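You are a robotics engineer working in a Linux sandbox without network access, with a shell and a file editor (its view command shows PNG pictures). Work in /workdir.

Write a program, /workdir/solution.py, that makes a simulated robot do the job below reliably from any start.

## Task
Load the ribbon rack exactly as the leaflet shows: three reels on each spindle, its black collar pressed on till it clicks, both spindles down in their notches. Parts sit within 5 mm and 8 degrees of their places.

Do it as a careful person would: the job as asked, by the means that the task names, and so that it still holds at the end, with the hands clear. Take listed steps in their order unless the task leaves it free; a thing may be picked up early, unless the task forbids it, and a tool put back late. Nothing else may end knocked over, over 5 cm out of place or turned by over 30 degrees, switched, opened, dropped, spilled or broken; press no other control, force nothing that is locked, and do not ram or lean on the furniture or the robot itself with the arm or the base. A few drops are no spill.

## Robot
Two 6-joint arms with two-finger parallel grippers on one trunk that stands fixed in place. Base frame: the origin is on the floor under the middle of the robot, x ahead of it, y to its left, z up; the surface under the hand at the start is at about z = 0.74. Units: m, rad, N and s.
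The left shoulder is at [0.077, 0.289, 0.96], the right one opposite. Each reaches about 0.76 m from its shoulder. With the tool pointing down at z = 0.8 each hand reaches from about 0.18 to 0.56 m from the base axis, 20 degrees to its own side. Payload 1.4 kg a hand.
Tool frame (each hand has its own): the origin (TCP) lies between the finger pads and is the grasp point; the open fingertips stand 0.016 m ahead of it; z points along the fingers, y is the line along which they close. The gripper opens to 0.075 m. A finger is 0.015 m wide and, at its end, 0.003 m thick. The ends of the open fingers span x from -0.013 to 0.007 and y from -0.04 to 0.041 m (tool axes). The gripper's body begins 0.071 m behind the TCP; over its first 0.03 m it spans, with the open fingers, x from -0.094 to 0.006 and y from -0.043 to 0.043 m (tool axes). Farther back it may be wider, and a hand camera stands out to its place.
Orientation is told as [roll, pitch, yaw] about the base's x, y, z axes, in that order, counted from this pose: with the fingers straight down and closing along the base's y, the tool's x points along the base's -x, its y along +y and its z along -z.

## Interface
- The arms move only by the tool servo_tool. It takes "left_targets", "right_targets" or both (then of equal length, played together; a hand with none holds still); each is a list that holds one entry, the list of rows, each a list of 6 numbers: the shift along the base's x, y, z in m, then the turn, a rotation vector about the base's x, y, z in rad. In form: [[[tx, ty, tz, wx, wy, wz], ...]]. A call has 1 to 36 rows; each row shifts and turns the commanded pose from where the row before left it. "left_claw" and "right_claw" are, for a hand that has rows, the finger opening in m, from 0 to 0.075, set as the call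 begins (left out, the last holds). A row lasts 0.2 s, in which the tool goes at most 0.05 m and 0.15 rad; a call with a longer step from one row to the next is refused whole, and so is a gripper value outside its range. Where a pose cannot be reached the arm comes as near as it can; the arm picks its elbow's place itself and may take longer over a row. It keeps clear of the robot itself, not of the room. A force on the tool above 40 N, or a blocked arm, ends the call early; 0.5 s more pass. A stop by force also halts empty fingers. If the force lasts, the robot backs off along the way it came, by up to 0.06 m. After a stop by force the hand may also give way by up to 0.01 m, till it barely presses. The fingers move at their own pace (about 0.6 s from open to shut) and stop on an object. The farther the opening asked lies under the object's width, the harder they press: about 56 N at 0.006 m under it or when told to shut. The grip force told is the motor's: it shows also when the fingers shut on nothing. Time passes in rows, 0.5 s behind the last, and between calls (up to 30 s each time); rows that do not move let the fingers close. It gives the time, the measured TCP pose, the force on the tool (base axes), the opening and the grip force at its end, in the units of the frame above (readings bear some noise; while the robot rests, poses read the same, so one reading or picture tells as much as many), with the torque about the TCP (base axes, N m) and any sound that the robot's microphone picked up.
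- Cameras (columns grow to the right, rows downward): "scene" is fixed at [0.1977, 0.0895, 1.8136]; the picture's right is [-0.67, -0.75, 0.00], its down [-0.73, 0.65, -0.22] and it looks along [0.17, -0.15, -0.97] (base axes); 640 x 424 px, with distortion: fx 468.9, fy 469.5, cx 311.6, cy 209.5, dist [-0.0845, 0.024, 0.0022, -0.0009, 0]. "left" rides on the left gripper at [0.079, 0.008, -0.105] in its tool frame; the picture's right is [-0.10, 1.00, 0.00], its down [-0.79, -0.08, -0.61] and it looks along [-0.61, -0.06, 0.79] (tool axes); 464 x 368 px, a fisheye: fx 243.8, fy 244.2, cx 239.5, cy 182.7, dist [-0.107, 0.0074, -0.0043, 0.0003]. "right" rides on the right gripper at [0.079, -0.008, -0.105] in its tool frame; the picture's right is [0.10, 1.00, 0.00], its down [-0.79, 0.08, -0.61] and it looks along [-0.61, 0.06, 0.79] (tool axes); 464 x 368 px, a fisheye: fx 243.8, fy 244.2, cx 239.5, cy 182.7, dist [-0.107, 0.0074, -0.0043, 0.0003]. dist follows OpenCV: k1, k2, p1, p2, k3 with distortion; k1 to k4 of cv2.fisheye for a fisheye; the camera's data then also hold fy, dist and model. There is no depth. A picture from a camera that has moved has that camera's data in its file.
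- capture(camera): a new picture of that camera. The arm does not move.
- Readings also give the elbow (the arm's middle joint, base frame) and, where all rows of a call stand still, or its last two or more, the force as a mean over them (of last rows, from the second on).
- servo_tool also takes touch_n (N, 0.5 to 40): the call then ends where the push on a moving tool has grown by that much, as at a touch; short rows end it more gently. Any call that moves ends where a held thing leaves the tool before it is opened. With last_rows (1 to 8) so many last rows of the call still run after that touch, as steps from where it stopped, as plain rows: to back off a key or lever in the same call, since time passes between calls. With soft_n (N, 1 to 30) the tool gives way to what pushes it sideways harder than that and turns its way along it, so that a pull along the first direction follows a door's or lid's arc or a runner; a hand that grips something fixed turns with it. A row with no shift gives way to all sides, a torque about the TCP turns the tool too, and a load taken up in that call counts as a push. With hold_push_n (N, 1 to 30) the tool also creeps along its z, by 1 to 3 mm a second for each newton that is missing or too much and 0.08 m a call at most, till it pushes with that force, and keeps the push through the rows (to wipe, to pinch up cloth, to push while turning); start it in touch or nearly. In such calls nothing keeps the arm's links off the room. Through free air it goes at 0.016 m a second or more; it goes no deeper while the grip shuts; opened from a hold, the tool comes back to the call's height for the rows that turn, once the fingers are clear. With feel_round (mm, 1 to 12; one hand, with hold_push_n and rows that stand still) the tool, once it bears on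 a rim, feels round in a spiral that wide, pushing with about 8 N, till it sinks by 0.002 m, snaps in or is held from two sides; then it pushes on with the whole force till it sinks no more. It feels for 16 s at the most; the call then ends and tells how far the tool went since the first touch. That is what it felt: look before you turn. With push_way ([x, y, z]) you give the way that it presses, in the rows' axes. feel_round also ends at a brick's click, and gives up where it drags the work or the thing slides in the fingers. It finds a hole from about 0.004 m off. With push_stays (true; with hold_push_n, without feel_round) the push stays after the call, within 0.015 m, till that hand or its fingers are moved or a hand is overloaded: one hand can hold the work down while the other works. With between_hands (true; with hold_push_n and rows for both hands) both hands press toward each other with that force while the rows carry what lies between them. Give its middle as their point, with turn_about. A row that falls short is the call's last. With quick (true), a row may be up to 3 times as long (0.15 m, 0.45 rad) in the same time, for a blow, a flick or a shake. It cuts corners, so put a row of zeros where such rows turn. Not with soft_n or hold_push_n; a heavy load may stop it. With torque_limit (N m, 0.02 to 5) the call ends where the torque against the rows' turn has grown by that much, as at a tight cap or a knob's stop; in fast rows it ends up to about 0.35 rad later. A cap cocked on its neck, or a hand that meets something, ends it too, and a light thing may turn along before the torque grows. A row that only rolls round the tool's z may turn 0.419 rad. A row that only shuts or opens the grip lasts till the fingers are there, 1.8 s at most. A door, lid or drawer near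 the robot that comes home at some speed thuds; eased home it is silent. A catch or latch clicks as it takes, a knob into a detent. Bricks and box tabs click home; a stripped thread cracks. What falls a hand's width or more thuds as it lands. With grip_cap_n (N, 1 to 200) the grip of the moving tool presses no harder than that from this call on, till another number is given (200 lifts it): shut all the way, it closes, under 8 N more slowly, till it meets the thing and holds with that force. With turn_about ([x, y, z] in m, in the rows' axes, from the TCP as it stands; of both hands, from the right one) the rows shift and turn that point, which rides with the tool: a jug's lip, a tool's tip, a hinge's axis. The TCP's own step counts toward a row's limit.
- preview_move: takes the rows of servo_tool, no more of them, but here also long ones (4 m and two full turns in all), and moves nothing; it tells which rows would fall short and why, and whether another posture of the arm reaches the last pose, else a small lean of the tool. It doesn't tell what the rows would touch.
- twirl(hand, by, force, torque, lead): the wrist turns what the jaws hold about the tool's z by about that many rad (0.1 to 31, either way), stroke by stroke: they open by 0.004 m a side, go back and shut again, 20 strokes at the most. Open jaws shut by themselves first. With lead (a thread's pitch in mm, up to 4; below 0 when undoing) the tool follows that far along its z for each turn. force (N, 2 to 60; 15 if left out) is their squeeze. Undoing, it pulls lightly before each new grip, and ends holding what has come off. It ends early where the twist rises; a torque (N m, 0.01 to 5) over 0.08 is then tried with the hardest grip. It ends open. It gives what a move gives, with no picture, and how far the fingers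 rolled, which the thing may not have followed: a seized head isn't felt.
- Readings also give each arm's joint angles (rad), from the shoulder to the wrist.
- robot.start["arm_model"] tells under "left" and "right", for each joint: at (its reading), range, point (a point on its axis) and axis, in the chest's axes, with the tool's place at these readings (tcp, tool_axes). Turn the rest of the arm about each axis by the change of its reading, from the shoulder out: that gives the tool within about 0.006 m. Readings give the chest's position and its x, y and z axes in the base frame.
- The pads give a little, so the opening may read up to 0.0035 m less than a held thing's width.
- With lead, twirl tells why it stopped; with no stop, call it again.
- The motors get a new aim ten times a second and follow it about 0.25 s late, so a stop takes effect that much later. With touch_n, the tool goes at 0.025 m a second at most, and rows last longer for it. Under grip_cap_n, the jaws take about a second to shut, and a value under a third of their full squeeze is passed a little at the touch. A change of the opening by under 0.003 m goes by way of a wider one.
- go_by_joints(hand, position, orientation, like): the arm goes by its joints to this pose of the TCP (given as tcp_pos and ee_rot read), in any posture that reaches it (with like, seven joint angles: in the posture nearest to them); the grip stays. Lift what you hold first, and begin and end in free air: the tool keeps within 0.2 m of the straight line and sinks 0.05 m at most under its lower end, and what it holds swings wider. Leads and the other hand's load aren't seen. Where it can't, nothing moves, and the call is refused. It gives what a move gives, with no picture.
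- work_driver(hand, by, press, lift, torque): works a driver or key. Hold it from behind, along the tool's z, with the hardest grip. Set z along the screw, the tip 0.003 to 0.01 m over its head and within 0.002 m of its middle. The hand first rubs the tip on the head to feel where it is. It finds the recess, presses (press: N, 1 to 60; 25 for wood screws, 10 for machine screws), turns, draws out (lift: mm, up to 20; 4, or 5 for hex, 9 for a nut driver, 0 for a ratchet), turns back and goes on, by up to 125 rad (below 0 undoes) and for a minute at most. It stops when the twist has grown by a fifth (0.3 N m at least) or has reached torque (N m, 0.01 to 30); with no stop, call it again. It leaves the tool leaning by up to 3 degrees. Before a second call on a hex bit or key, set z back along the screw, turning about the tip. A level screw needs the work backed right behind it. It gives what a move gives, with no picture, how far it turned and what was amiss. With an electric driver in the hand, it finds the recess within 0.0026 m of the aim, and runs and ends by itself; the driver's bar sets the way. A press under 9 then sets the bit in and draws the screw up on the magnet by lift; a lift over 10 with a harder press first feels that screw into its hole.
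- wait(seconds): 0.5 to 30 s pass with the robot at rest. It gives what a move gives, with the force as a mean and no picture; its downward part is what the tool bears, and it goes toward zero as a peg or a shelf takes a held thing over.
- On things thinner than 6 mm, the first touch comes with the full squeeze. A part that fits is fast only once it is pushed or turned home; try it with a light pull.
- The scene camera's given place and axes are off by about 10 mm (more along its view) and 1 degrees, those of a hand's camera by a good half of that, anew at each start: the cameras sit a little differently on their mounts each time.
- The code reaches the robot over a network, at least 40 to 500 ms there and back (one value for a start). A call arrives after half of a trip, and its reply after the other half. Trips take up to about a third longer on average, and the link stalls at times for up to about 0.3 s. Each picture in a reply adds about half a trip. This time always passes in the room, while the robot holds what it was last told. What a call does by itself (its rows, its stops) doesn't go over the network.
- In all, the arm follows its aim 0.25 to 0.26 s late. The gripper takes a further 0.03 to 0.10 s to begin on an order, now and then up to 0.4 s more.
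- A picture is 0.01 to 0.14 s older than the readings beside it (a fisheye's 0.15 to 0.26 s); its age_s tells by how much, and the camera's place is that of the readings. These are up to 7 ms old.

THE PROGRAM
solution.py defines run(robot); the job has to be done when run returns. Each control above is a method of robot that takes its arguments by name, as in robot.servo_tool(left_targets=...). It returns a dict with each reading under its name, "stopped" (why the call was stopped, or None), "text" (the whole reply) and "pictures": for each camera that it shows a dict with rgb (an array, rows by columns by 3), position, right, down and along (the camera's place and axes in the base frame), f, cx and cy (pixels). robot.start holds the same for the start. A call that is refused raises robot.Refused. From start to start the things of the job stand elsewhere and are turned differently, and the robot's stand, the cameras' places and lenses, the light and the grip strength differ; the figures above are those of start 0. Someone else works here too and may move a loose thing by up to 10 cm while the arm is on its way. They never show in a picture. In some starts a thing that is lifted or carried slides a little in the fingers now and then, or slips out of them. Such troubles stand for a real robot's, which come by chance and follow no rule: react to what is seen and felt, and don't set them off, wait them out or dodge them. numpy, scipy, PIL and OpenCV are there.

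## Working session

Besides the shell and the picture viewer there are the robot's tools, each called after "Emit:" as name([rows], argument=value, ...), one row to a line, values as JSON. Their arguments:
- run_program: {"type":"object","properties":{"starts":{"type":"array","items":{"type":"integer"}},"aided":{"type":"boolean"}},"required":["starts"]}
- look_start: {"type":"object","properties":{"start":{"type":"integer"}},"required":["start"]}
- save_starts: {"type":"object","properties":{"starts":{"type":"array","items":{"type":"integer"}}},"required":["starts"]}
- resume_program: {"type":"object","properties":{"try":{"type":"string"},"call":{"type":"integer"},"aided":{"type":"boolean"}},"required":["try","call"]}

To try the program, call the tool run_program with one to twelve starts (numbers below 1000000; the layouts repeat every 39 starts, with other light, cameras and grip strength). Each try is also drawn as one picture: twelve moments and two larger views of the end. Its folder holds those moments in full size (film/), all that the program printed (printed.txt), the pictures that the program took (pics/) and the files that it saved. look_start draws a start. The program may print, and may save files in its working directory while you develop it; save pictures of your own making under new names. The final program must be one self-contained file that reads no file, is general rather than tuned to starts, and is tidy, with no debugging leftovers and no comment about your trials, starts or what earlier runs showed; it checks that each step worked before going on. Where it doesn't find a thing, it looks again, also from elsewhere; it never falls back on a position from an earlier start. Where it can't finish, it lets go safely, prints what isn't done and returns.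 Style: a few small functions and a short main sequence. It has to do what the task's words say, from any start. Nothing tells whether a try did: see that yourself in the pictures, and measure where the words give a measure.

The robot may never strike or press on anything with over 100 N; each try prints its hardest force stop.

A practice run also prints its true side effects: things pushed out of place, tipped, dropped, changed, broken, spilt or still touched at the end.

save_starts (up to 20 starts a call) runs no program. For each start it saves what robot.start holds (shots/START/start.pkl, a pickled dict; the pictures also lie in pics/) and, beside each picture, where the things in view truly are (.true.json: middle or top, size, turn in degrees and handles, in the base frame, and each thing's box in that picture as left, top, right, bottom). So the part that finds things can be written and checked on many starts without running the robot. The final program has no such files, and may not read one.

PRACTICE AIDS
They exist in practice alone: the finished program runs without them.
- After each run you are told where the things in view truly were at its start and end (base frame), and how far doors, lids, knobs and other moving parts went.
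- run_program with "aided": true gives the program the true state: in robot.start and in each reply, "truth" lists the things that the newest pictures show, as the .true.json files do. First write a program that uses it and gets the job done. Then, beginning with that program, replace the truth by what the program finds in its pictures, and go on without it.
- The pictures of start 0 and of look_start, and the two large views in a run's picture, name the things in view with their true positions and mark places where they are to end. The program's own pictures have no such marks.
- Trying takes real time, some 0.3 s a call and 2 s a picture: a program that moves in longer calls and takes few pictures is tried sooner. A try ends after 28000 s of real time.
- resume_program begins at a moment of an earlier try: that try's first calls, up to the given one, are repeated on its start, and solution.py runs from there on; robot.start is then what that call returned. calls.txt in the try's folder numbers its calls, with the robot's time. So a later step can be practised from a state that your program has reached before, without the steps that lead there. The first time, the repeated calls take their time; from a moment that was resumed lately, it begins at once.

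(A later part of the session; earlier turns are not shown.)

```bash
cd /workdir && ls && wc -l src/*
```

```text
bak
dev
pics
runs
shots
solution.py
src
start0
view
  125 src/01_geometry.py
  149 src/02_view.py
  136 src/03_board.py
   66 src/04_gripper.py
   95 src/05_parts.py
  139 src/06_find.py
  257 src/07_arm.py
  103 src/08_cell.py
  200 src/09_plan.py
  280 src/10_skills.py
 1550 total
```

```bash
cd /workdir && cat src/01_geometry* src/02_view* src/04_gripper*
```

```text
"""Load the ribbon rack: fill each spindle in a socket of the board, then lay it in its notches.

All places are in the board's frame: origin in the middle of the mat, x away from the
robot, y to the left, z up. Every hand picture is matched to the board, which tells
where that hand truly is; parts are then measured by fitting their outlines.
"""
from collections import namedtuple
from contextlib import contextmanager
from functools import lru_cache
from operator import itemgetter

import cv2
import numpy as np
from scipy.spatial import ConvexHull
from scipy.spatial.transform import Rotation

X, Y, Z = np.eye(3)
DEG = np.pi / 180


class Setback(Exception):
    """A step did not work; the scene has to be looked at afresh."""


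# ---------------------------------------------------------------- poses and solids

def pose(place=(0, 0, 0), turn=(0, 0, 0)):
    """4x4 pose from a place and a rotation vector. Like its kin below, it also takes stacks."""
    place, turn = np.broadcast_arrays(place, turn)
    matrix = np.tile(np.eye(4), turn.shape[:-1] + (1, 1))
    matrix.reshape(-1, 4, 4)[:, :3, :3] = Rotation.from_rotvec(1.0 * turn.reshape(-1, 3)).as_matrix()
    matrix[..., :3, 3] = place
    return matrix


def inverse(frame):
    return np.linalg.inv(frame)


def apply(frame, points):
    result = np.atleast_2d(points) @ frame[..., :3, :3].swapaxes(-1, -2) + frame[..., None, :3, 3]
    return result if np.ndim(points) > 1 else result[..., 0, :]


def moved(frame, step):
    """The frame shifted by step[:3] and turned about its own origin by step[3:]."""
    result = pose(turn=step[..., 3:]) @ frame
    result[..., :3, 3] = frame[..., :3, 3] + step[..., :3]
    return result


def step_between(start, goal):
    """The step that moves start onto goal."""
    turn = Rotation.from_matrix(goal[..., :3, :3] @ start[..., :3, :3].swapaxes(-1, -2))
    return np.concatenate([goal[..., :3, 3] - start[..., :3, 3], turn.as_rotvec()], -1)


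def norm(vectors):
    return np.linalg.norm(vectors, axis=-1)


def unit(vectors):
    return vectors / (norm(vectors)[..., None] + 1e-12)


def angle(a, b):
    return np.arccos(np.clip(unit(a) @ unit(b), -1, 1))


def pointed(frame, axis):
    """The frame turned the shortest way till its z lies along the axis."""
    about = unit(np.cross(frame[:3, 2], axis) + 1e-9 * frame[:3, 0])
    return moved(frame, np.r_[0, 0, 0, about * angle(frame[:3, 2], axis)])


def mesh(*axes):
    return np.stack(np.meshgrid(*axes, indexing='ij'), -1).reshape(-1, len(axes))


def ring(count):
    turn = np.arange(count) * 2 * np.pi / count
    return np.c_[np.cos(turn), np.sin(turn), np.zeros(count)]


def hull(points):
    """A convex solid, as the planes (normal, offset) that bound it."""
    return np.unique(ConvexHull(points).equations.round(6), axis=0)


def cylinder(low, high, radius):
    return hull(np.vstack([ring(16) * radius + low * Z, ring(16) * radius + high * Z]))


def placed(frame, solids):
    back = inverse(frame)
    return [solid @ back for solid in solids]


def distances(points, solids, cap=0.1):
    """How far each point lies outside the nearest solid, up to the cap; negative inside."""
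    x, y, z = flat = np.ascontiguousarray(points.reshape(-1, 3).T, np.float32)
    result = np.full(points.shape[:-1], cap, np.float32)
    least = result.reshape(-1)
    for solid in map(np.float32, solids):
        a, b, c, d = solid[solid[:, 2].argmax()]
        near = np.flatnonzero(a * x + b * y + c * z + d < least)
        for a, b, c, d in solid[np.r_[solid[:, :2].argmax(0), solid[:, :2].argmin(0)]]:
            near = near[a * x[near] + b * y[near] + c * z[near] + d < least[near]]
        least[near] = np.minimum(least[near], (solid[:, :3] @ flat[:, near] + solid[:, 3:]).max(0))
    return result


def hidden(points, eye, solids):
    """Which points have a solid between them and the eye."""
    if not solids or not len(points):
        return np.zeros(len(points), bool)
    planes, firsts = np.vstack(solids), np.cumsum([0] + [len(solid) for solid in solids[:-1]])
    height = (planes[:, :3] @ eye + planes[:, 3] + 0.0003)[:, None]
    rate = planes[:, :3] @ (points - eye).T + 1e-12
    crossing = -height / rate
    enter = np.maximum.reduceat(np.where(rate < 0, crossing, 0), firsts)
    leave = np.minimum.reduceat(np.where(rate > 0, crossing, 1), firsts)
    return (enter < leave).any(0)


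# ---------------------------------------------------------------- pictures and edges

# What grows toward the marked side of an edge, as weights of red, green and blue.
BRIGHTER, BLUER, ANY_CHANGE = np.ones(3) / 3, np.array([-1., 0, 1]), np.zeros(3)
BRIGHT_LINE = np.full(3, np.inf)


class View:
    """A picture and the camera that took it."""

    def __init__(self, picture):
        self.rgb = cv2.GaussianBlur(picture['rgb'].astype(np.float32), (0, 0), 0.6)
        self.logs = np.log(self.rgb + 8)
        self.blueness = cv2.GaussianBlur(self.logs[..., 2] - self.logs[..., 0], (0, 0), 1.5)
        self.glare = np.float32(cv2.erode(self.rgb.min(2), np.ones((5, 5))) > 244)
        self.focal = np.array([picture['f'], picture['fy']])
        self.centre = np.array([picture['cx'], picture['cy']])
        self.dist, self.fisheye = picture['dist'], picture['model'] == 'fisheye'
        axes = np.array([picture['right'], picture['down'], picture['along']]).T
        self.pose = pose(picture['position'], Rotation.from_matrix(axes).as_rotvec())
        self.usable = np.zeros(self.rgb.shape[:2], np.float32)
        self.usable[2:-2, 2:-2] = 1
        if self.fisheye:
            rows, columns = np.indices(self.usable.shape)
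            self.usable[np.hypot(columns - self.centre[0], rows - self.centre[1]) > 228] = 0

    @property
    def eye(self):
        return self.pose[:3, 3]

    def project(self, points):
        local, k = (points - self.eye) @ self.pose[:3, :3], self.dist
        if self.fisheye:
            off_axis = norm(local[..., :2]) + 1e-12
            theta = np.minimum(np.arctan2(off_axis, local[..., 2]), 1.4)
            radius = theta * np.polyval([k[3], k[2], k[1], k[0], 1], theta ** 2)
            return local[..., :2] * (radius / off_axis)[..., None] * self.focal + self.centre
        flat = np.clip(local[..., :2] / np.maximum(local[..., 2:], 1e-3), -1.2, 1.2)
        r2 = (flat ** 2).sum(-1, keepdims=True)
        gain = 1 + r2 * (k[0] + r2 * k[1]) + 2 * (flat @ [k[3], k[2]])[..., None]
        return (flat * gain + r2 * [k[3], k[2]]) * self.focal + self.centre

    def sees(self, points, solids=()):
        seen = sample(self.usable, self.project(points)) > 0.99
        seen[seen] = ~hidden(points[seen], self.eye, solids)
        return seen


def sample(image, pixels):
    """The image's values at these pixels; zero outside it."""
    flat = pixels.reshape(-1, 2).astype(np.float32)
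    padded = np.pad(flat, ((0, 1024 - len(flat) % 1024), (0, 0))).reshape(-1, 1024, 2)
    values = cv2.remap(image, padded, None, cv2.INTER_LINEAR).reshape(-1, *image.shape[2:])
    return values[:len(flat)].reshape(pixels.shape[:-1] + image.shape[2:])


def edge_marks(points, along, side, cue):
    """Marks along an edge: place, direction, a side of it and what to expect there."""
    return np.stack(np.broadcast_arrays(points, along, side, cue), 1).astype(float)


def line_marks(start, end, side, cue, spacing=0.004):
    start, end = np.array(start, float), np.array(end, float)
    count = max(1, int(norm(end - start) / spacing))
    points = start + np.outer((np.arange(count) + 0.5) / count, end - start)
    return edge_marks(points, unit(end - start), side, cue)


def circle_marks(height, radius, cue):
    """Marks round the z axis; the cue tells what grows outward."""
    out = ring(int(np.clip(radius * 2500, 16, 56)))
    return edge_marks(out * radius + height * Z, np.cross(Z, out), out, cue)


def placed_marks(frame, marks):
    result = marks.copy()
    result[:, :3] = marks[:, :3] @ frame[:3, :3].T
    result[:, 0] += frame[:3, 3]
    return result


def find_edges(view, marks, reach):
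    """Search across each mark. Gives the pixel found, the way across and its contrast."""
    pixel = view.project(marks[:, 0])
    along = unit(view.project(marks[:, 0] + 1e-4 * marks[:, 1]) - pixel)
    across = along[:, ::-1] * [-1, 1]
    side = view.project(marks[:, 0] + 1e-4 * marks[:, 2]) - pixel
    across *= np.where((side * across).sum(1, keepdims=True) < 0, -1, 1)
    offsets = np.arange(-reach - 2.5, reach + 2.6, 0.5)
    scan = pixel[:, None] + across[:, None] * offsets[:, None]
    thin = np.isinf(marks[:, 3, :1])
    smear = (along * np.where(thin, 1.5, 0.5))[:, None]
    colour = sum(sample(view.rgb, scan + smear * k) for k in range(-2, 3)) + 40
    colour /= colour.mean(1, keepdims=True)
    change = colour[:, 6:-2] - colour[:, 2:-6]
    cue = np.where(thin, 0, marks[:, 3])[:, None]
    contrast = np.where(cue.any(2), (change * cue).sum(2), norm(change) / 1.7)
    grey = colour.mean(2)
    crest = grey[:, 4:-4] - 0.75 * np.maximum(grey[:, :-8], grey[:, 8:]) \
        - 0.25 * np.minimum(grey[:, :-8], grey[:, 8:])
    contrast = np.where(thin, 6 * crest, contrast)
    usable = sample(view.usable, scan) > 0.99
    usable = usable[:, :-8] & usable[:, 8:]
    before, here, after = contrast[:, :-2], contrast[:, 1:-1], contrast[:, 2:]
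    peak = (here >= before) & (here > after) & usable[:, :-2] & usable[:, 2:]
    offsets = offsets[5:-5]
    best = np.arange(len(marks)), (peak * here * np.exp(-0.5 * (offsets / reach) ** 2)).argmax(1)
    fine = 0.25 * (before - after)[best] / np.minimum((before - 2 * here + after)[best], -1e-9)
    found = pixel + across * (offsets[best[1]] + np.clip(fine, -0.5, 0.5))[:, None]
    return found, across, (peak * here)[best]


def fit(views, marks_in, start, about, spread, reaches):
    """Move a model from its start pose till its marks lie on the pictures' edges.

    marks_in(view, pose) gives the marks in sight. The spread is how far the model may be
    off, along and round the axes of the frame `about`. Gives the pose, how many marks
    found their edge and how many could have.
    """
    step, current, hits, total = np.zeros(6), start, 0, 0
    firmness = np.diag(1 / np.array(spread) ** 2)
    for reach in reaches:
        matches, total, back = [], 0, inverse(current)
        for view in views:
            marks = marks_in(view, current)
            if len(marks):
                total += (sample(view.glare, view.project(marks[:, 0])) < 0.5).sum()
                found, across, contrast = find_edges(view, marks, reach)
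                trust = np.clip((contrast - 0.04) / 0.06, 0, 1)
                matches.append((view, apply(back, marks[:, 0]), found, across, trust))
        for _ in range(4):
            normal, pull, hits = firmness.copy(), -firmness @ step, 0
            pivot = about @ pose(step[:3])
            for view, points, found, across, trust in matches:
                points = apply(current, points)
                pixel = view.project(points)
                miss = ((found - pixel) * across).sum(1)
                slope = np.stack([((view.project(points + 1e-5 * axis) - pixel) * across).sum(1)
                                  for axis in about[:3, :3].T], 1) * 1e5
                slope = np.c_[slope, np.cross(apply(inverse(pivot), points), slope)]
                weight = trust / (1 + (miss / max(reach / 2, 0.8)) ** 2) ** 2 / max(reach / 3, 0.7) ** 2
                normal += slope.T @ (slope * weight[:, None])
                pull += slope.T @ (miss * weight)
                hits += ((abs(miss) < 0.8) & (trust > 0.3)).sum()
            step = step + np.linalg.solve(normal, pull)
            current = about @ pose(step[:3], step[3:]) @ inverse(about) @ start
    return current, hits, total



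# ---------------------------------------------------------------- the gripper, in its tool frame

WIDE_OPEN = 0.075
FAR_EDGE = np.array([(4.4, 15), (-4.4, 13.7), (-11.2, 8.8), (-17.7, 1.5), (-33, -16.3),
                     (-46, -29), (-94, -56)]) / 1000             # of a finger's inner face: x, z
RIDGE = np.array([(2.6, 14), (3.9, 7.5), (5.5, -0.3), (7, -10), (8.3, -15), (13, -27),
                  (24.8, -56)]) / 1000                           # of its back: thickness, z


def subdivided(corners, spacing):
    return np.vstack([np.linspace(a, b, int(norm(b - a) / spacing) + 1, endpoint=False)
                      for a, b in zip(corners, corners[1:])] + [corners[-1]])


def finger_edges(opening, side):
    """The two edges of a finger that the hand's camera sees against the background."""
    far = np.insert(FAR_EDGE, 1, side * opening / 2, axis=1)
    ridge = np.c_[np.full(len(RIDGE), 0.006), side * (opening / 2 + RIDGE[:, 0]), RIDGE[:, 1]]
    return far, ridge


def mask_gripper(view, opening):
    """Rule out the pixels that show the gripper. The view is in the tool frame."""
    body = np.array([(0.006, y, -0.057) for y in (-0.07, 0.07)] + [(0.006, y, -0.12) for y in (0.07, -0.07)])
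    outlines = [body]
    for side in (-1, 1):
        far, ridge = finger_edges(opening, side)
        outlines.append(np.vstack([ridge[::-1], far, (0.006, side * opening / 2, -0.06)]))
    for outline in outlines:
        pixels = [view.project(subdivided(outline, 0.005)).round().astype(np.int32)]
        cv2.fillPoly(view.usable, pixels, 0)
        cv2.polylines(view.usable, pixels, True, 0, 6)


def true_mount(pictures, mount):
    """The camera's pose on its hand, from how the open fingers look in these pictures."""
    view = View(dict(pictures[0], rgb=np.max([picture['rgb'] for picture in pictures], axis=0)))
    view.pose, marks = mount, []
    for side in (-1, 1):
        far, ridge = finger_edges(WIDE_OPEN, side)
        marks += [line_marks(a, b, Z - X, BRIGHTER, 0.002) for a, b in zip(far[:5], far[1:6])]
        marks += [line_marks(a, b, side * Y, BRIGHTER, 0.002) for a, b in zip(ridge, ridge[1:])]
    marks = np.vstack(marks)
    shifts = mesh(*[np.linspace(-0.016, 0.016, 17)] * 3)
    grey = np.log(cv2.GaussianBlur(view.rgb.mean(2), (0, 0), 1.5) + 10)
    outside, inside = (sample(grey, view.project(marks[:, 0] + reach * marks[:, 2] + shifts[:, None]))
                       for reach in (0.002, -0.002))
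    shift = shifts[np.clip(outside - inside, -0.8, 0.8).sum(1).argmax()]
    fingers, hits, total = fit([view], lambda _, frame: placed_marks(frame, marks), pose(shift),
                               np.eye(4), [0.005] * 3 + [0.004] * 3, (6, 3, 2))
    return inverse(fingers) @ mount if hits > 0.5 * total else mount


def gripper_balls(opening):
    """Balls (x, y, z, radius) that stand for the gripper and its camera."""
    balls = [(*place, 0.018) for place in mesh(np.linspace(-0.08, -0.008, 4), [-0.029, 0, 0.029], [-0.083])]
    balls += [(-0.044, 0, -0.12, 0.05), (-0.044, 0, -0.17, 0.045),
              (0.02, 0, -0.125, 0.02), (0.05, 0, -0.12, 0.02), (0.079, 0, -0.106, 0.024)]
    for z in (0.016, 0.009, 0, -0.01, -0.02, -0.032, -0.044, -0.056):
        far = np.interp(-z, -FAR_EDGE[1:, 1] - 0.001, FAR_EDGE[1:, 0])
        thickness = np.interp(-z, -RIDGE[:, 1], RIDGE[:, 0])
        balls += [(x, side * (opening / 2 + out), z, 0) for side in (-1, 1) for out in (0, thickness)
                  for x in np.linspace(far, 0.006, 2 + int((0.006 - far) / 0.012))]
    return np.array(balls)
```

```bash
cd /workdir && cat src/05_parts*
```

```text
# ---------------------------------------------------------------- the parts

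# Each shape is a pile of cylinders (low, high, radius) on the part's z axis.
SHAPES = {'spindle': [(0, 0.0193, 0.004), (0.0193, 0.0289, 0.0158), (0.0289, 0.0971, 0.005), (0.0971, 0.127, 0.004)],
          'reel': [(0, 0.022, 0.0268)],
          'collar': [(0, 0.0115, 0.0162)]}
RIBBON = 0.0011, 0.0209, 0.024                   # what is wound between a reel's two flanges
SOLIDS = {kind: [cylinder(*piece) for piece in shape] for kind, shape in SHAPES.items()}
CORES = dict(SOLIDS, reel=[cylinder(*RIBBON), cylinder(0, RIBBON[0], 0.0268), cylinder(RIBBON[1], 0.0218, 0.0268)])


def flank_marks(low, high, radius, eye):
    """The two straight outlines of a cylinder."""
    turns = np.arctan2(eye[1], eye[0]) + np.arccos(min(radius / norm(eye[:2]), 1)) * np.array([-1, 1])
    return [line_marks(out * radius + low * Z, out * radius + high * Z, out, ANY_CHANGE, 0.0025)
            for out in np.c_[np.cos(turns), np.sin(turns), [0, 0]]]


def reel_marks(name, eye):
    """A reel shows where ribbon and flanges meet, and the bore and label on its nearer face."""
    marks, rim = flank_marks(*RIBBON, eye), SHAPES['reel'][0][2]
    for level, outward in zip(RIBBON, (-1, 1)):
        beyond = (eye[2] - level) * outward
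        border = circle_marks(level, rim if beyond > 0 else RIBBON[2], ANY_CHANGE)
        facing = border[:, 2] @ eye > rim
        marks.append(border[facing])
        face = level + 0.0009 * outward
        if beyond > 0.2 * norm(eye[:2]):
            rings = [(0.0054, BRIGHTER), (0.009, -BRIGHTER), (0.0241, BRIGHTER)]
            marks += [circle_marks(face, *ring) for ring in rings[:1 if name == 'white' else 3]]
        if name == 'white':
            marks.append(circle_marks(face if beyond > 0 else level, rim, ANY_CHANGE)[facing != (beyond > 0)])
    return marks


def outline_marks(part, eye):
    """The edges that a part may show to an eye, both in the part's frame."""
    if part.kind == 'reel':
        return np.vstack(reel_marks(part.name, eye))
    marks = []
    for low, high, radius in SHAPES[part.kind]:
        marks += flank_marks(low, high, radius, eye)
        marks += [circle_marks(height, radius, ANY_CHANGE) for height in (low, high)]
        marks += [circle_marks(height, 0.0041, BRIGHTER) for height in (low, high) if part.kind == 'collar']
    return np.vstack(marks)


class Part:
    """A spindle, reel or collar. A spindle carries its load along."""

    def __init__(self, name):
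        self.name, self.pose, self.load = name, None, []
        self.guesses = []                        # poses to try first when it has to be sought
        self.kind = name if name in SHAPES else 'reel'
        self.height = SHAPES[self.kind][-1][1]
        self.footing = 0 if name == 'spindle' else SHAPES[self.kind][0][2]   # the radius that it lies on

    def middle(self, frame):
        return apply(frame, self.height / 2 * Z)

    def seat(self, index):
        """The height on a spindle of the foot of this part of its load."""
        return SHAPES['spindle'][1][1] + 0.0005 + index * SHAPES['reel'][0][1] + 0.0015 * (index == 3)

    def pieces(self, frame):
        """The part and all that is on it, each with its pose."""
        return [(self, frame)] + [(part, frame @ pose(self.seat(k) * Z)) for k, part in enumerate(self.load)]

    def solids(self, frame, shapes=SOLIDS):
        return [solid for part, place in self.pieces(frame) for solid in placed(place, shapes[part.kind])]

    def marks(self, view, frame, solids):
        marks = np.vstack([placed_marks(place, outline_marks(part, apply(inverse(place), view.eye)))
                           for part, place in self.pieces(frame)])
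        return marks[view.sees(marks[:, 0], solids + self.solids(frame, CORES))]

    def measure(self, views, solids, guess, shift, tilt, axes=np.eye(4), reaches=(8, 4, 2)):
        """Fit the part to the pictures, from a guess that may be off by such shifts and tilts.

        Gives its pose and the share of its edges that fit.
        """
        about, spread = axes.copy(), np.r_[np.broadcast_to(shift, 3), np.broadcast_to(tilt, 3)]
        about[:3, 3] = self.middle(guess)
        frame, hits, total = fit(views, lambda view, frame: self.marks(view, frame, solids),
                                 guess, about, spread, reaches)
        return frame, hits / max(total, 60)

    def balls(self, frame):
        """Balls (x, y, z, radius) that stand for the part."""
        points = [apply(place, ring(12) * radius + height * Z)
                  for part, place in self.pieces(frame) for low, high, radius in SHAPES[part.kind]
                  for height in np.linspace(low, high, 2 + int((high - low) / 0.03))]
        return np.pad(np.vstack(points), ((0, 0), (0, 1)))
```

```bash
cd /workdir && cat src/03_board* src/06_find*
```

```text
# ---------------------------------------------------------------- the board and the rack

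MAT, BOARD = np.array([0.1437, 0.3337]), np.array([0.15, 0.34, 0])     # half sizes
TABLE, MAT_OVER_FLOOR = -0.009, 0.749
SOCKETS, SOCKET_TOP = (np.array([0, -0.135, 0]), np.array([0, 0.135, 0])), 0.019
NOTCHES = (np.array([-0.02, 0, 0.0555]), np.array([0.06, 0, 0.0815]))   # the spindles' axes
RACK_FOOT = (-0.062, 0.102), (-0.062, 0.062), (0, 0.0145)
POST_FACES = 0.0481, 0.0573


def post_outline(notch):
    """One half of a post, as (x from the notch, z) from its foot to the notch's floor."""
    top = notch[2] + 0.013
    return [(0.026, RACK_FOOT[2][1]), (0.016, top), (0.0073, top),
            (0.0047, top - 0.004), (0.0047, notch[2] - 0.004), (0, notch[2] - 0.004)]


def post_corners():
    """For each half post, its outline on the inner and on the outer face."""
    return [np.array([[(notch[0] + half * x, side * y, z) for x, z in post_outline(notch)]
                      for y in POST_FACES])
            for notch in NOTCHES for half in (-1, 1) for side in (-1, 1)]


def rack_solids():
    solids = [hull(mesh(*RACK_FOOT))]
    for corners in post_corners():
        solids.append(hull(corners[:, :5].reshape(-1, 3)))
        foot = corners[:, 5] * [1, 1, 0] + RACK_FOOT[2][1] * Z
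        solids.append(hull(np.vstack([corners[:, [0, 4, 5]].reshape(-1, 3), foot])))
    return solids + [placed(pose(socket), [cylinder(0, SOCKET_TOP, 0.02)])[0] for socket in SOCKETS]


def mat_marks():
    corners = np.c_[MAT * [[1, 1], [1, -1], [-1, -1], [-1, 1]], np.zeros(4)]
    return np.vstack([line_marks(a, b, -(a + b), BLUER, 0.006)
                      for a, b in zip(corners, np.roll(corners, 1, 0))])


def grid_marks():
    lines = [((x, -0.33, 0), (x, 0.33, 0), X) for x in np.arange(0.1314, -0.14, -0.0254)]
    lines += [((-0.14, y, 0), (0.14, y, 0), Y) for y in np.arange(0.3213, -0.33, -0.0254)]
    return np.vstack([line_marks(*line, BRIGHT_LINE, 0.008) for line in lines])


def rack_marks():
    marks = [placed_marks(pose(socket), circle_marks(SOCKET_TOP, 0.0045, BRIGHTER)) for socket in SOCKETS]
    for corners in post_corners():
        marks += [line_marks(a, b, Y, ANY_CHANGE) for face in corners for a, b in zip(face[:2], face[1:3])]
        marks += [line_marks(face[3], face[4], Y, ANY_CHANGE) for face in corners]
        marks += [line_marks(*corners[:, k], X, ANY_CHANGE) for k in (1, 2)]
    return np.vstack(marks)


def foot_marks(eye):
    """The outline of the rack's foot against the mat, as seen from the eye."""
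    (x0, x1), (y0, y1), (low, high) = RACK_FOOT
    corners = np.array([(x0, y0, 0), (x1, y0, 0), (x1, y1, 0), (x0, y1, 0)])
    marks = []
    for a, b in zip(corners, np.roll(corners, -1, 0)):
        out = np.cross(b - a, Z)
        height = Z * (low if (eye - a) @ out > 0 else high)
        marks.append(line_marks(a + height, b + height, out, BLUER, 0.005))
    return np.vstack(marks)


GROUND = [np.array([[0, 0, 1, -TABLE]]), hull(mesh((-0.151, 0.151), (-0.341, 0.341), (-0.1, 0)))]
RACK, MAT_MARKS, GRID_MARKS, RACK_MARKS = rack_solids(), mat_marks(), grid_marks(), rack_marks()


# Pairs of points on either side of an outline; the first of each pair looks bluer.
MAT_PROBES = [np.vstack([MAT_MARKS[::6, 0] + unit(MAT_MARKS[::6, 2]) * reach, extra]) for reach, extra in (
    (0.015, mesh([-0.08, 0.02, 0.12], [-0.09, 0.09], [0])),
    (-0.015, mesh([-0.045, 0.02, 0.085], [-0.03, 0.03], [0.014])))]


def blue_rise(view, probes, frames):
    """For each pose of the probes, how much bluer the first of the pairs look."""
    pixels = [view.project(apply(frames, points)) for points in probes]
    both = sample(view.usable, pixels[0]) * sample(view.usable, pixels[1]) > 0.99
    rise = sample(view.blueness, pixels[0]) - sample(view.blueness, pixels[1])
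    return (np.clip(rise, -0.4, 0.4) * both).sum(1)


def search(views, probes, level, best, reach, count):
    """The level pose that suits the probes best, within reach of an (x, y, yaw)."""
    for reach, count in ((np.array(reach), count), (np.array(reach) * 3 / count, 9)):
        guesses = best + mesh(*[np.linspace(-1, 1, count)] * 3) * reach
        frames = pose(guesses * [1, 1, 0] + level * Z, guesses * Z)
        score = sum(blue_rise(view, probes, frames) for view in views)
        best = guesses[score.argmax()]
    return frames[score.argmax()]


def find_board(views):
    """The board's rough pose in the robot's base frame."""
    return search(views, MAT_PROBES, MAT_OVER_FLOOR, (0.45, 0, 0), (0.24, 0.3, 1.1), 23)


def match_board(view, solids, rough):
    """The view's pose as the board in it tells, the edges that bear that out, and those in sight."""
    def outline(view, board):
        marks = np.vstack([MAT_MARKS, foot_marks(apply(inverse(board), view.eye))])
        return in_sight(marks, board)

    def everything(view, board):
        near = GRID_MARKS[norm(GRID_MARKS[:, 0] - view.eye) < min(0.36, 3.5 * view.eye[2])]
        return np.vstack([outline(view, board), in_sight(np.vstack([near, RACK_MARKS]), board)])

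    def in_sight(marks, board):
        marks = marks[~hidden(marks[:, 0], apply(inverse(board), view.eye), RACK + solids)]
        marks = placed_marks(board, marks)
        return marks[view.sees(marks[:, 0])]

    board, about = np.eye(4), pose(view.eye + 0.1 * view.pose[:3, 2])
    if rough:
        turns = mesh(*[np.arange(-10, 11, 2) * DEG] * 3)
        boards = pose(view.eye, turns) @ pose(-view.eye)
        board = boards[blue_rise(view, MAT_PROBES, boards).argmax()] if rough > 1 else board
        board = fit([view], outline, board, about, [0.01 * rough] * 3 + [0.025 * rough] * 3, (10 * rough, 12, 8))[0]
    board = fit([view], outline, board, about, [0.002] * 3 + [0.01] * 3, (6, 3))[0]
    board, hits, total = fit([view], everything, board, about, [0.002] * 3 + [0.01] * 3, (4, 2, 2))
    return inverse(board) @ view.pose, hits, total


def localise(view, solids):
    """Correct the view's pose by matching the board, near by or farther off. Tells whether that worked."""
    best, most = None, 70
    for rough in range(3):
        camera, hits, total = match_board(view, solids, rough)
        if hits > max(1.1 * most, 0.35 * total, 200 * bool(rough)):
            best, most = camera, hits
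            if hits > 0.55 * total:
                break
    view.pose = view.pose if best is None else best
    return best is not None

# ---------------------------------------------------------------- finding things

# Colours against the mat's, in logarithms: red over green, blue over green, brightness.
TINTS = {'red': (1.18, 0.08, -0.6), 'white': (0.07, -0.06, 0.4), 'green': (-0.65, -0.42, -0.6),
         'blue': (-0.33, 0.5, -0.4), 'yellow': (0.26, -1.08, -0.1), 'pink': (0.52, 0.19, 0.1),
         'collar': (0.06, 0, -0.95), 'spindle': (0.3, -0.39, -0.45)}
CELL = 0.004
AREA = np.arange(-0.26, 0.33, CELL), np.arange(-0.54, 0.54, CELL)
LYING = pose(0.0184 * Z, 96.7 * DEG * Y)         # a spindle on its flange and tip


@lru_cache(8)
def tints(view):
    """The picture in the terms of TINTS."""
    spots = GRID_MARKS[::9, 0] + (0.006, 0.006, 0)
    pixels = view.project(spots[view.sees(spots, RACK)])
    mat = sample(view.logs, pixels)[np.argsort(sample(view.blueness, pixels))[len(pixels) // 4:]]
    return (view.logs - np.median(mat, 0)) @ np.float32([[1, 0, 1 / 3], [-1, -1, 1 / 3], [0, 1, 1 / 3]])


def likeness(tint, name):
    return np.exp(-0.5 * (((tint - TINTS[name]) / (0.12, 0.12, 0.4)) ** 2).sum(-1))


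def resting(places, radius):
    """How a disc lies at these places: flat, or aslant from the board's edge to the table."""
    beyond = (places - np.clip(places, -BOARD, BOARD)) * [1, 1, 0]
    out = norm(beyond)[..., None]
    tilt = np.arcsin(np.minimum(-TABLE / (radius + out + 1e-9), 0.6)) * (out > 0) * (out < radius)
    level = np.where(out < radius, -out * np.tan(tilt), TABLE * (out > 0))
    return pose(places * [1, 1, 0] + level * Z, np.cross(Z, unit(beyond)) * tilt)


def presence(views, part, frames):
    """How much the pictures look as if the part had each of these poses, from 0 to 1."""
    inner, outer = np.concatenate([
        [ring(8) * reach + height * Z for reach in (0.6 * radius, radius + 0.006)]
        for low, high, radius in SHAPES[part.kind]
        for height in np.linspace(high, low, 1 + int((high - low) / 0.025), endpoint=False)], 1)
    scores = np.zeros((len(views), len(frames)))
    for score, view in zip(scores, views):
        near = view.sees(part.middle(frames))
        pixels = [view.project(apply(frames[near], points)) for points in (inner, outer)]
        inside, outside = (sample(tints(view), at) for at in pixels)
        seen = sample(view.usable, pixels[0]) * sample(view.usable, pixels[1]) > 0.99
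        score[near] = (seen * likeness(inside, part.name) * np.minimum(norm(inside - outside) / 0.3, 1)).mean(1)
    return np.maximum(np.sort(scores, 0)[-2:].mean(0), 0.7 * scores.max(0))


def likely_places(views, part, taken, count):
    """The places where a patch of the part's colour stands out most."""
    places = resting(mesh(*AREA, [0]), 0)[:, :3, 3]
    size, level = {'reel': (0.014, 0.022), 'collar': (0.008, 0.008), 'spindle': (0.005, 0.025)}[part.kind]
    score, weight, points = 0, 20, places.reshape(len(AREA[0]), -1, 3) + level * Z
    for view in views:
        pixels = view.project(points)
        usable, nearness = sample(view.usable, pixels), norm(points - view.eye) ** -4
        patch = likeness(sample(tints(view), pixels), part.name) * usable
        narrow, wide = (cv2.GaussianBlur(patch, (0, 0), k * size / CELL) for k in (1, 2.5))
        score, weight = score + np.maximum(narrow - wide, 0) * nearness, weight + usable * nearness
    score = score / weight
    peaks = np.flatnonzero((score == cv2.dilate(score, np.ones((5, 5)))) & (score > 0.01))
    peaks = peaks[distances(places[peaks] + 0.01 * Z, taken) > 0]
    return places[peaks[np.argsort(-score.flat[peaks])[:count]]]


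def locate(views, part, guess, solids, shift=0.005):
    """Fit a part that no hand holds, rather to a pose in which it rests than to any other.

    Gives the pose and the share of its edges that fit.
    """
    level = (shift, shift, 0.0006), (0.01, 0.01, 0.1)
    frame, share = part.measure(views, solids, guess, *level)
    fits = [(share, frame, share)]
    if frame[2, 3] < 0.012 and frame[2, 2] > 0.7:
        rests = resting(frame[:3, 3] + np.vstack([np.zeros(3), 0.003 * ring(4)]), part.footing)
        kinds = 2 * (rests[:, 2, 2] < 0.999) + (rests[:, 2, 3] <= TABLE)
        for rest in rests[np.unique(kinds, return_index=True)[1]]:
            rest = pose(rest[:3, 3] - frame[:3, 3]) @ pointed(frame, rest[:3, 2])
            rest, share = part.measure(views, solids, rest, *level)
            fits.append((share + 0.04, rest, share))
    frame, share = part.measure(views, solids, max(fits, key=itemgetter(0))[1], 0.004, 0.1)
    return max(fits + [(share - 0.12, frame, share)], key=itemgetter(0))[1:]


def best_match(views, part, groups, solids):
    """Of these groups of guesses, the pose that the pictures bear out best, or None."""
    def has_room(frames):
        beside = part.middle(frames)[..., None, :] + 0.5 * part.footing * apply(frames * [1, 1, 1, 0], ring(3))
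        return distances(beside, solids).min(-1) > (0.002 if part.footing else 0.012)

    guesses = []
    for frames in groups:
        scores = presence(views, part, frames) * has_room(frames)
        guesses.append((scores.max(), frames[scores.argmax()]))
    best, found = 0.27, None
    for score, frame in sorted(guesses, key=itemgetter(0), reverse=True)[:6]:
        if score > 0.12 and best < 0.45:
            middle = part.middle(frame)
            near = [view for view in views if view.sees(middle[None], solids)[0]]
            near = sorted(near, key=lambda view: norm(view.eye - middle))[:3]
            frame = part.measure(near, solids, frame, (0.006, 0.006, 0.002), 0.04, reaches=(14, 8))[0]
            frame, share = locate(near, part, frame, solids)
            score = share * presence(views, part, frame[None])[0] ** 0.5
            if score > best and has_room(frame):
                best, found = score, frame
    return found


def find_part(views, part, solids):
    """Look for a loose part in the pictures, apart from the solids. Gives its pose or None."""
    spindle = part.kind == 'spindle'
    places = likely_places(views, part, solids, 12 if spindle else 8)
    nearby = mesh(*[np.linspace(-1, 1, 11) * (0.025 if part.kind == 'reel' else 0.015)] * 2, [0])
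    upright = resting(places[:, None] + nearby, part.footing)
    found = best_match(views, part, upright, solids)
    if found is None and spindle:
        turns = pose(turn=np.arange(0, 360, 5)[:, None, None] * DEG * Z)
        lying = turns @ pose(mesh(np.arange(-0.12, 0, 0.012), [-0.005, 0, 0.005], [0])) @ LYING
        found = best_match(views, part, resting(places, 0)[:, None] @ lying.reshape(-1, 4, 4), solids)
    return found


LEAFLET = np.array([0.134, 0.21, 0.265])         # its top corner, from the middle of its foot


def leaflet_solid(frame, margin):
    corners = np.array([(0, 1, 0), (1, 1, 1), (2, 1, 0)]) * LEAFLET + (-margin, margin, 0)
    return placed(frame, [hull(np.vstack([corners, corners * [1, -1, 1]]))])


def find_leaflet(views):
    """The pose of the leaflet that stands behind the board."""
    slope, foot = LEAFLET * [1, 0, 1], np.outer(np.linspace(-0.2, 0.2, 17), Y)
    sides = np.array([side * Y for side in (-1, 1) for _ in range(8)])
    edges = sides * LEAFLET + np.outer(np.tile(np.linspace(0.05, 0.6, 8), 2), slope)
    probes = np.vstack([foot + 0.04 * slope, edges - 0.012 * sides]), np.vstack([foot - 0.01 * X, edges + 0.012 * sides])
    return search(views, probes, TABLE, (0.22, 0, 0), (0.08, 0.2, 0.35), 15)
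```

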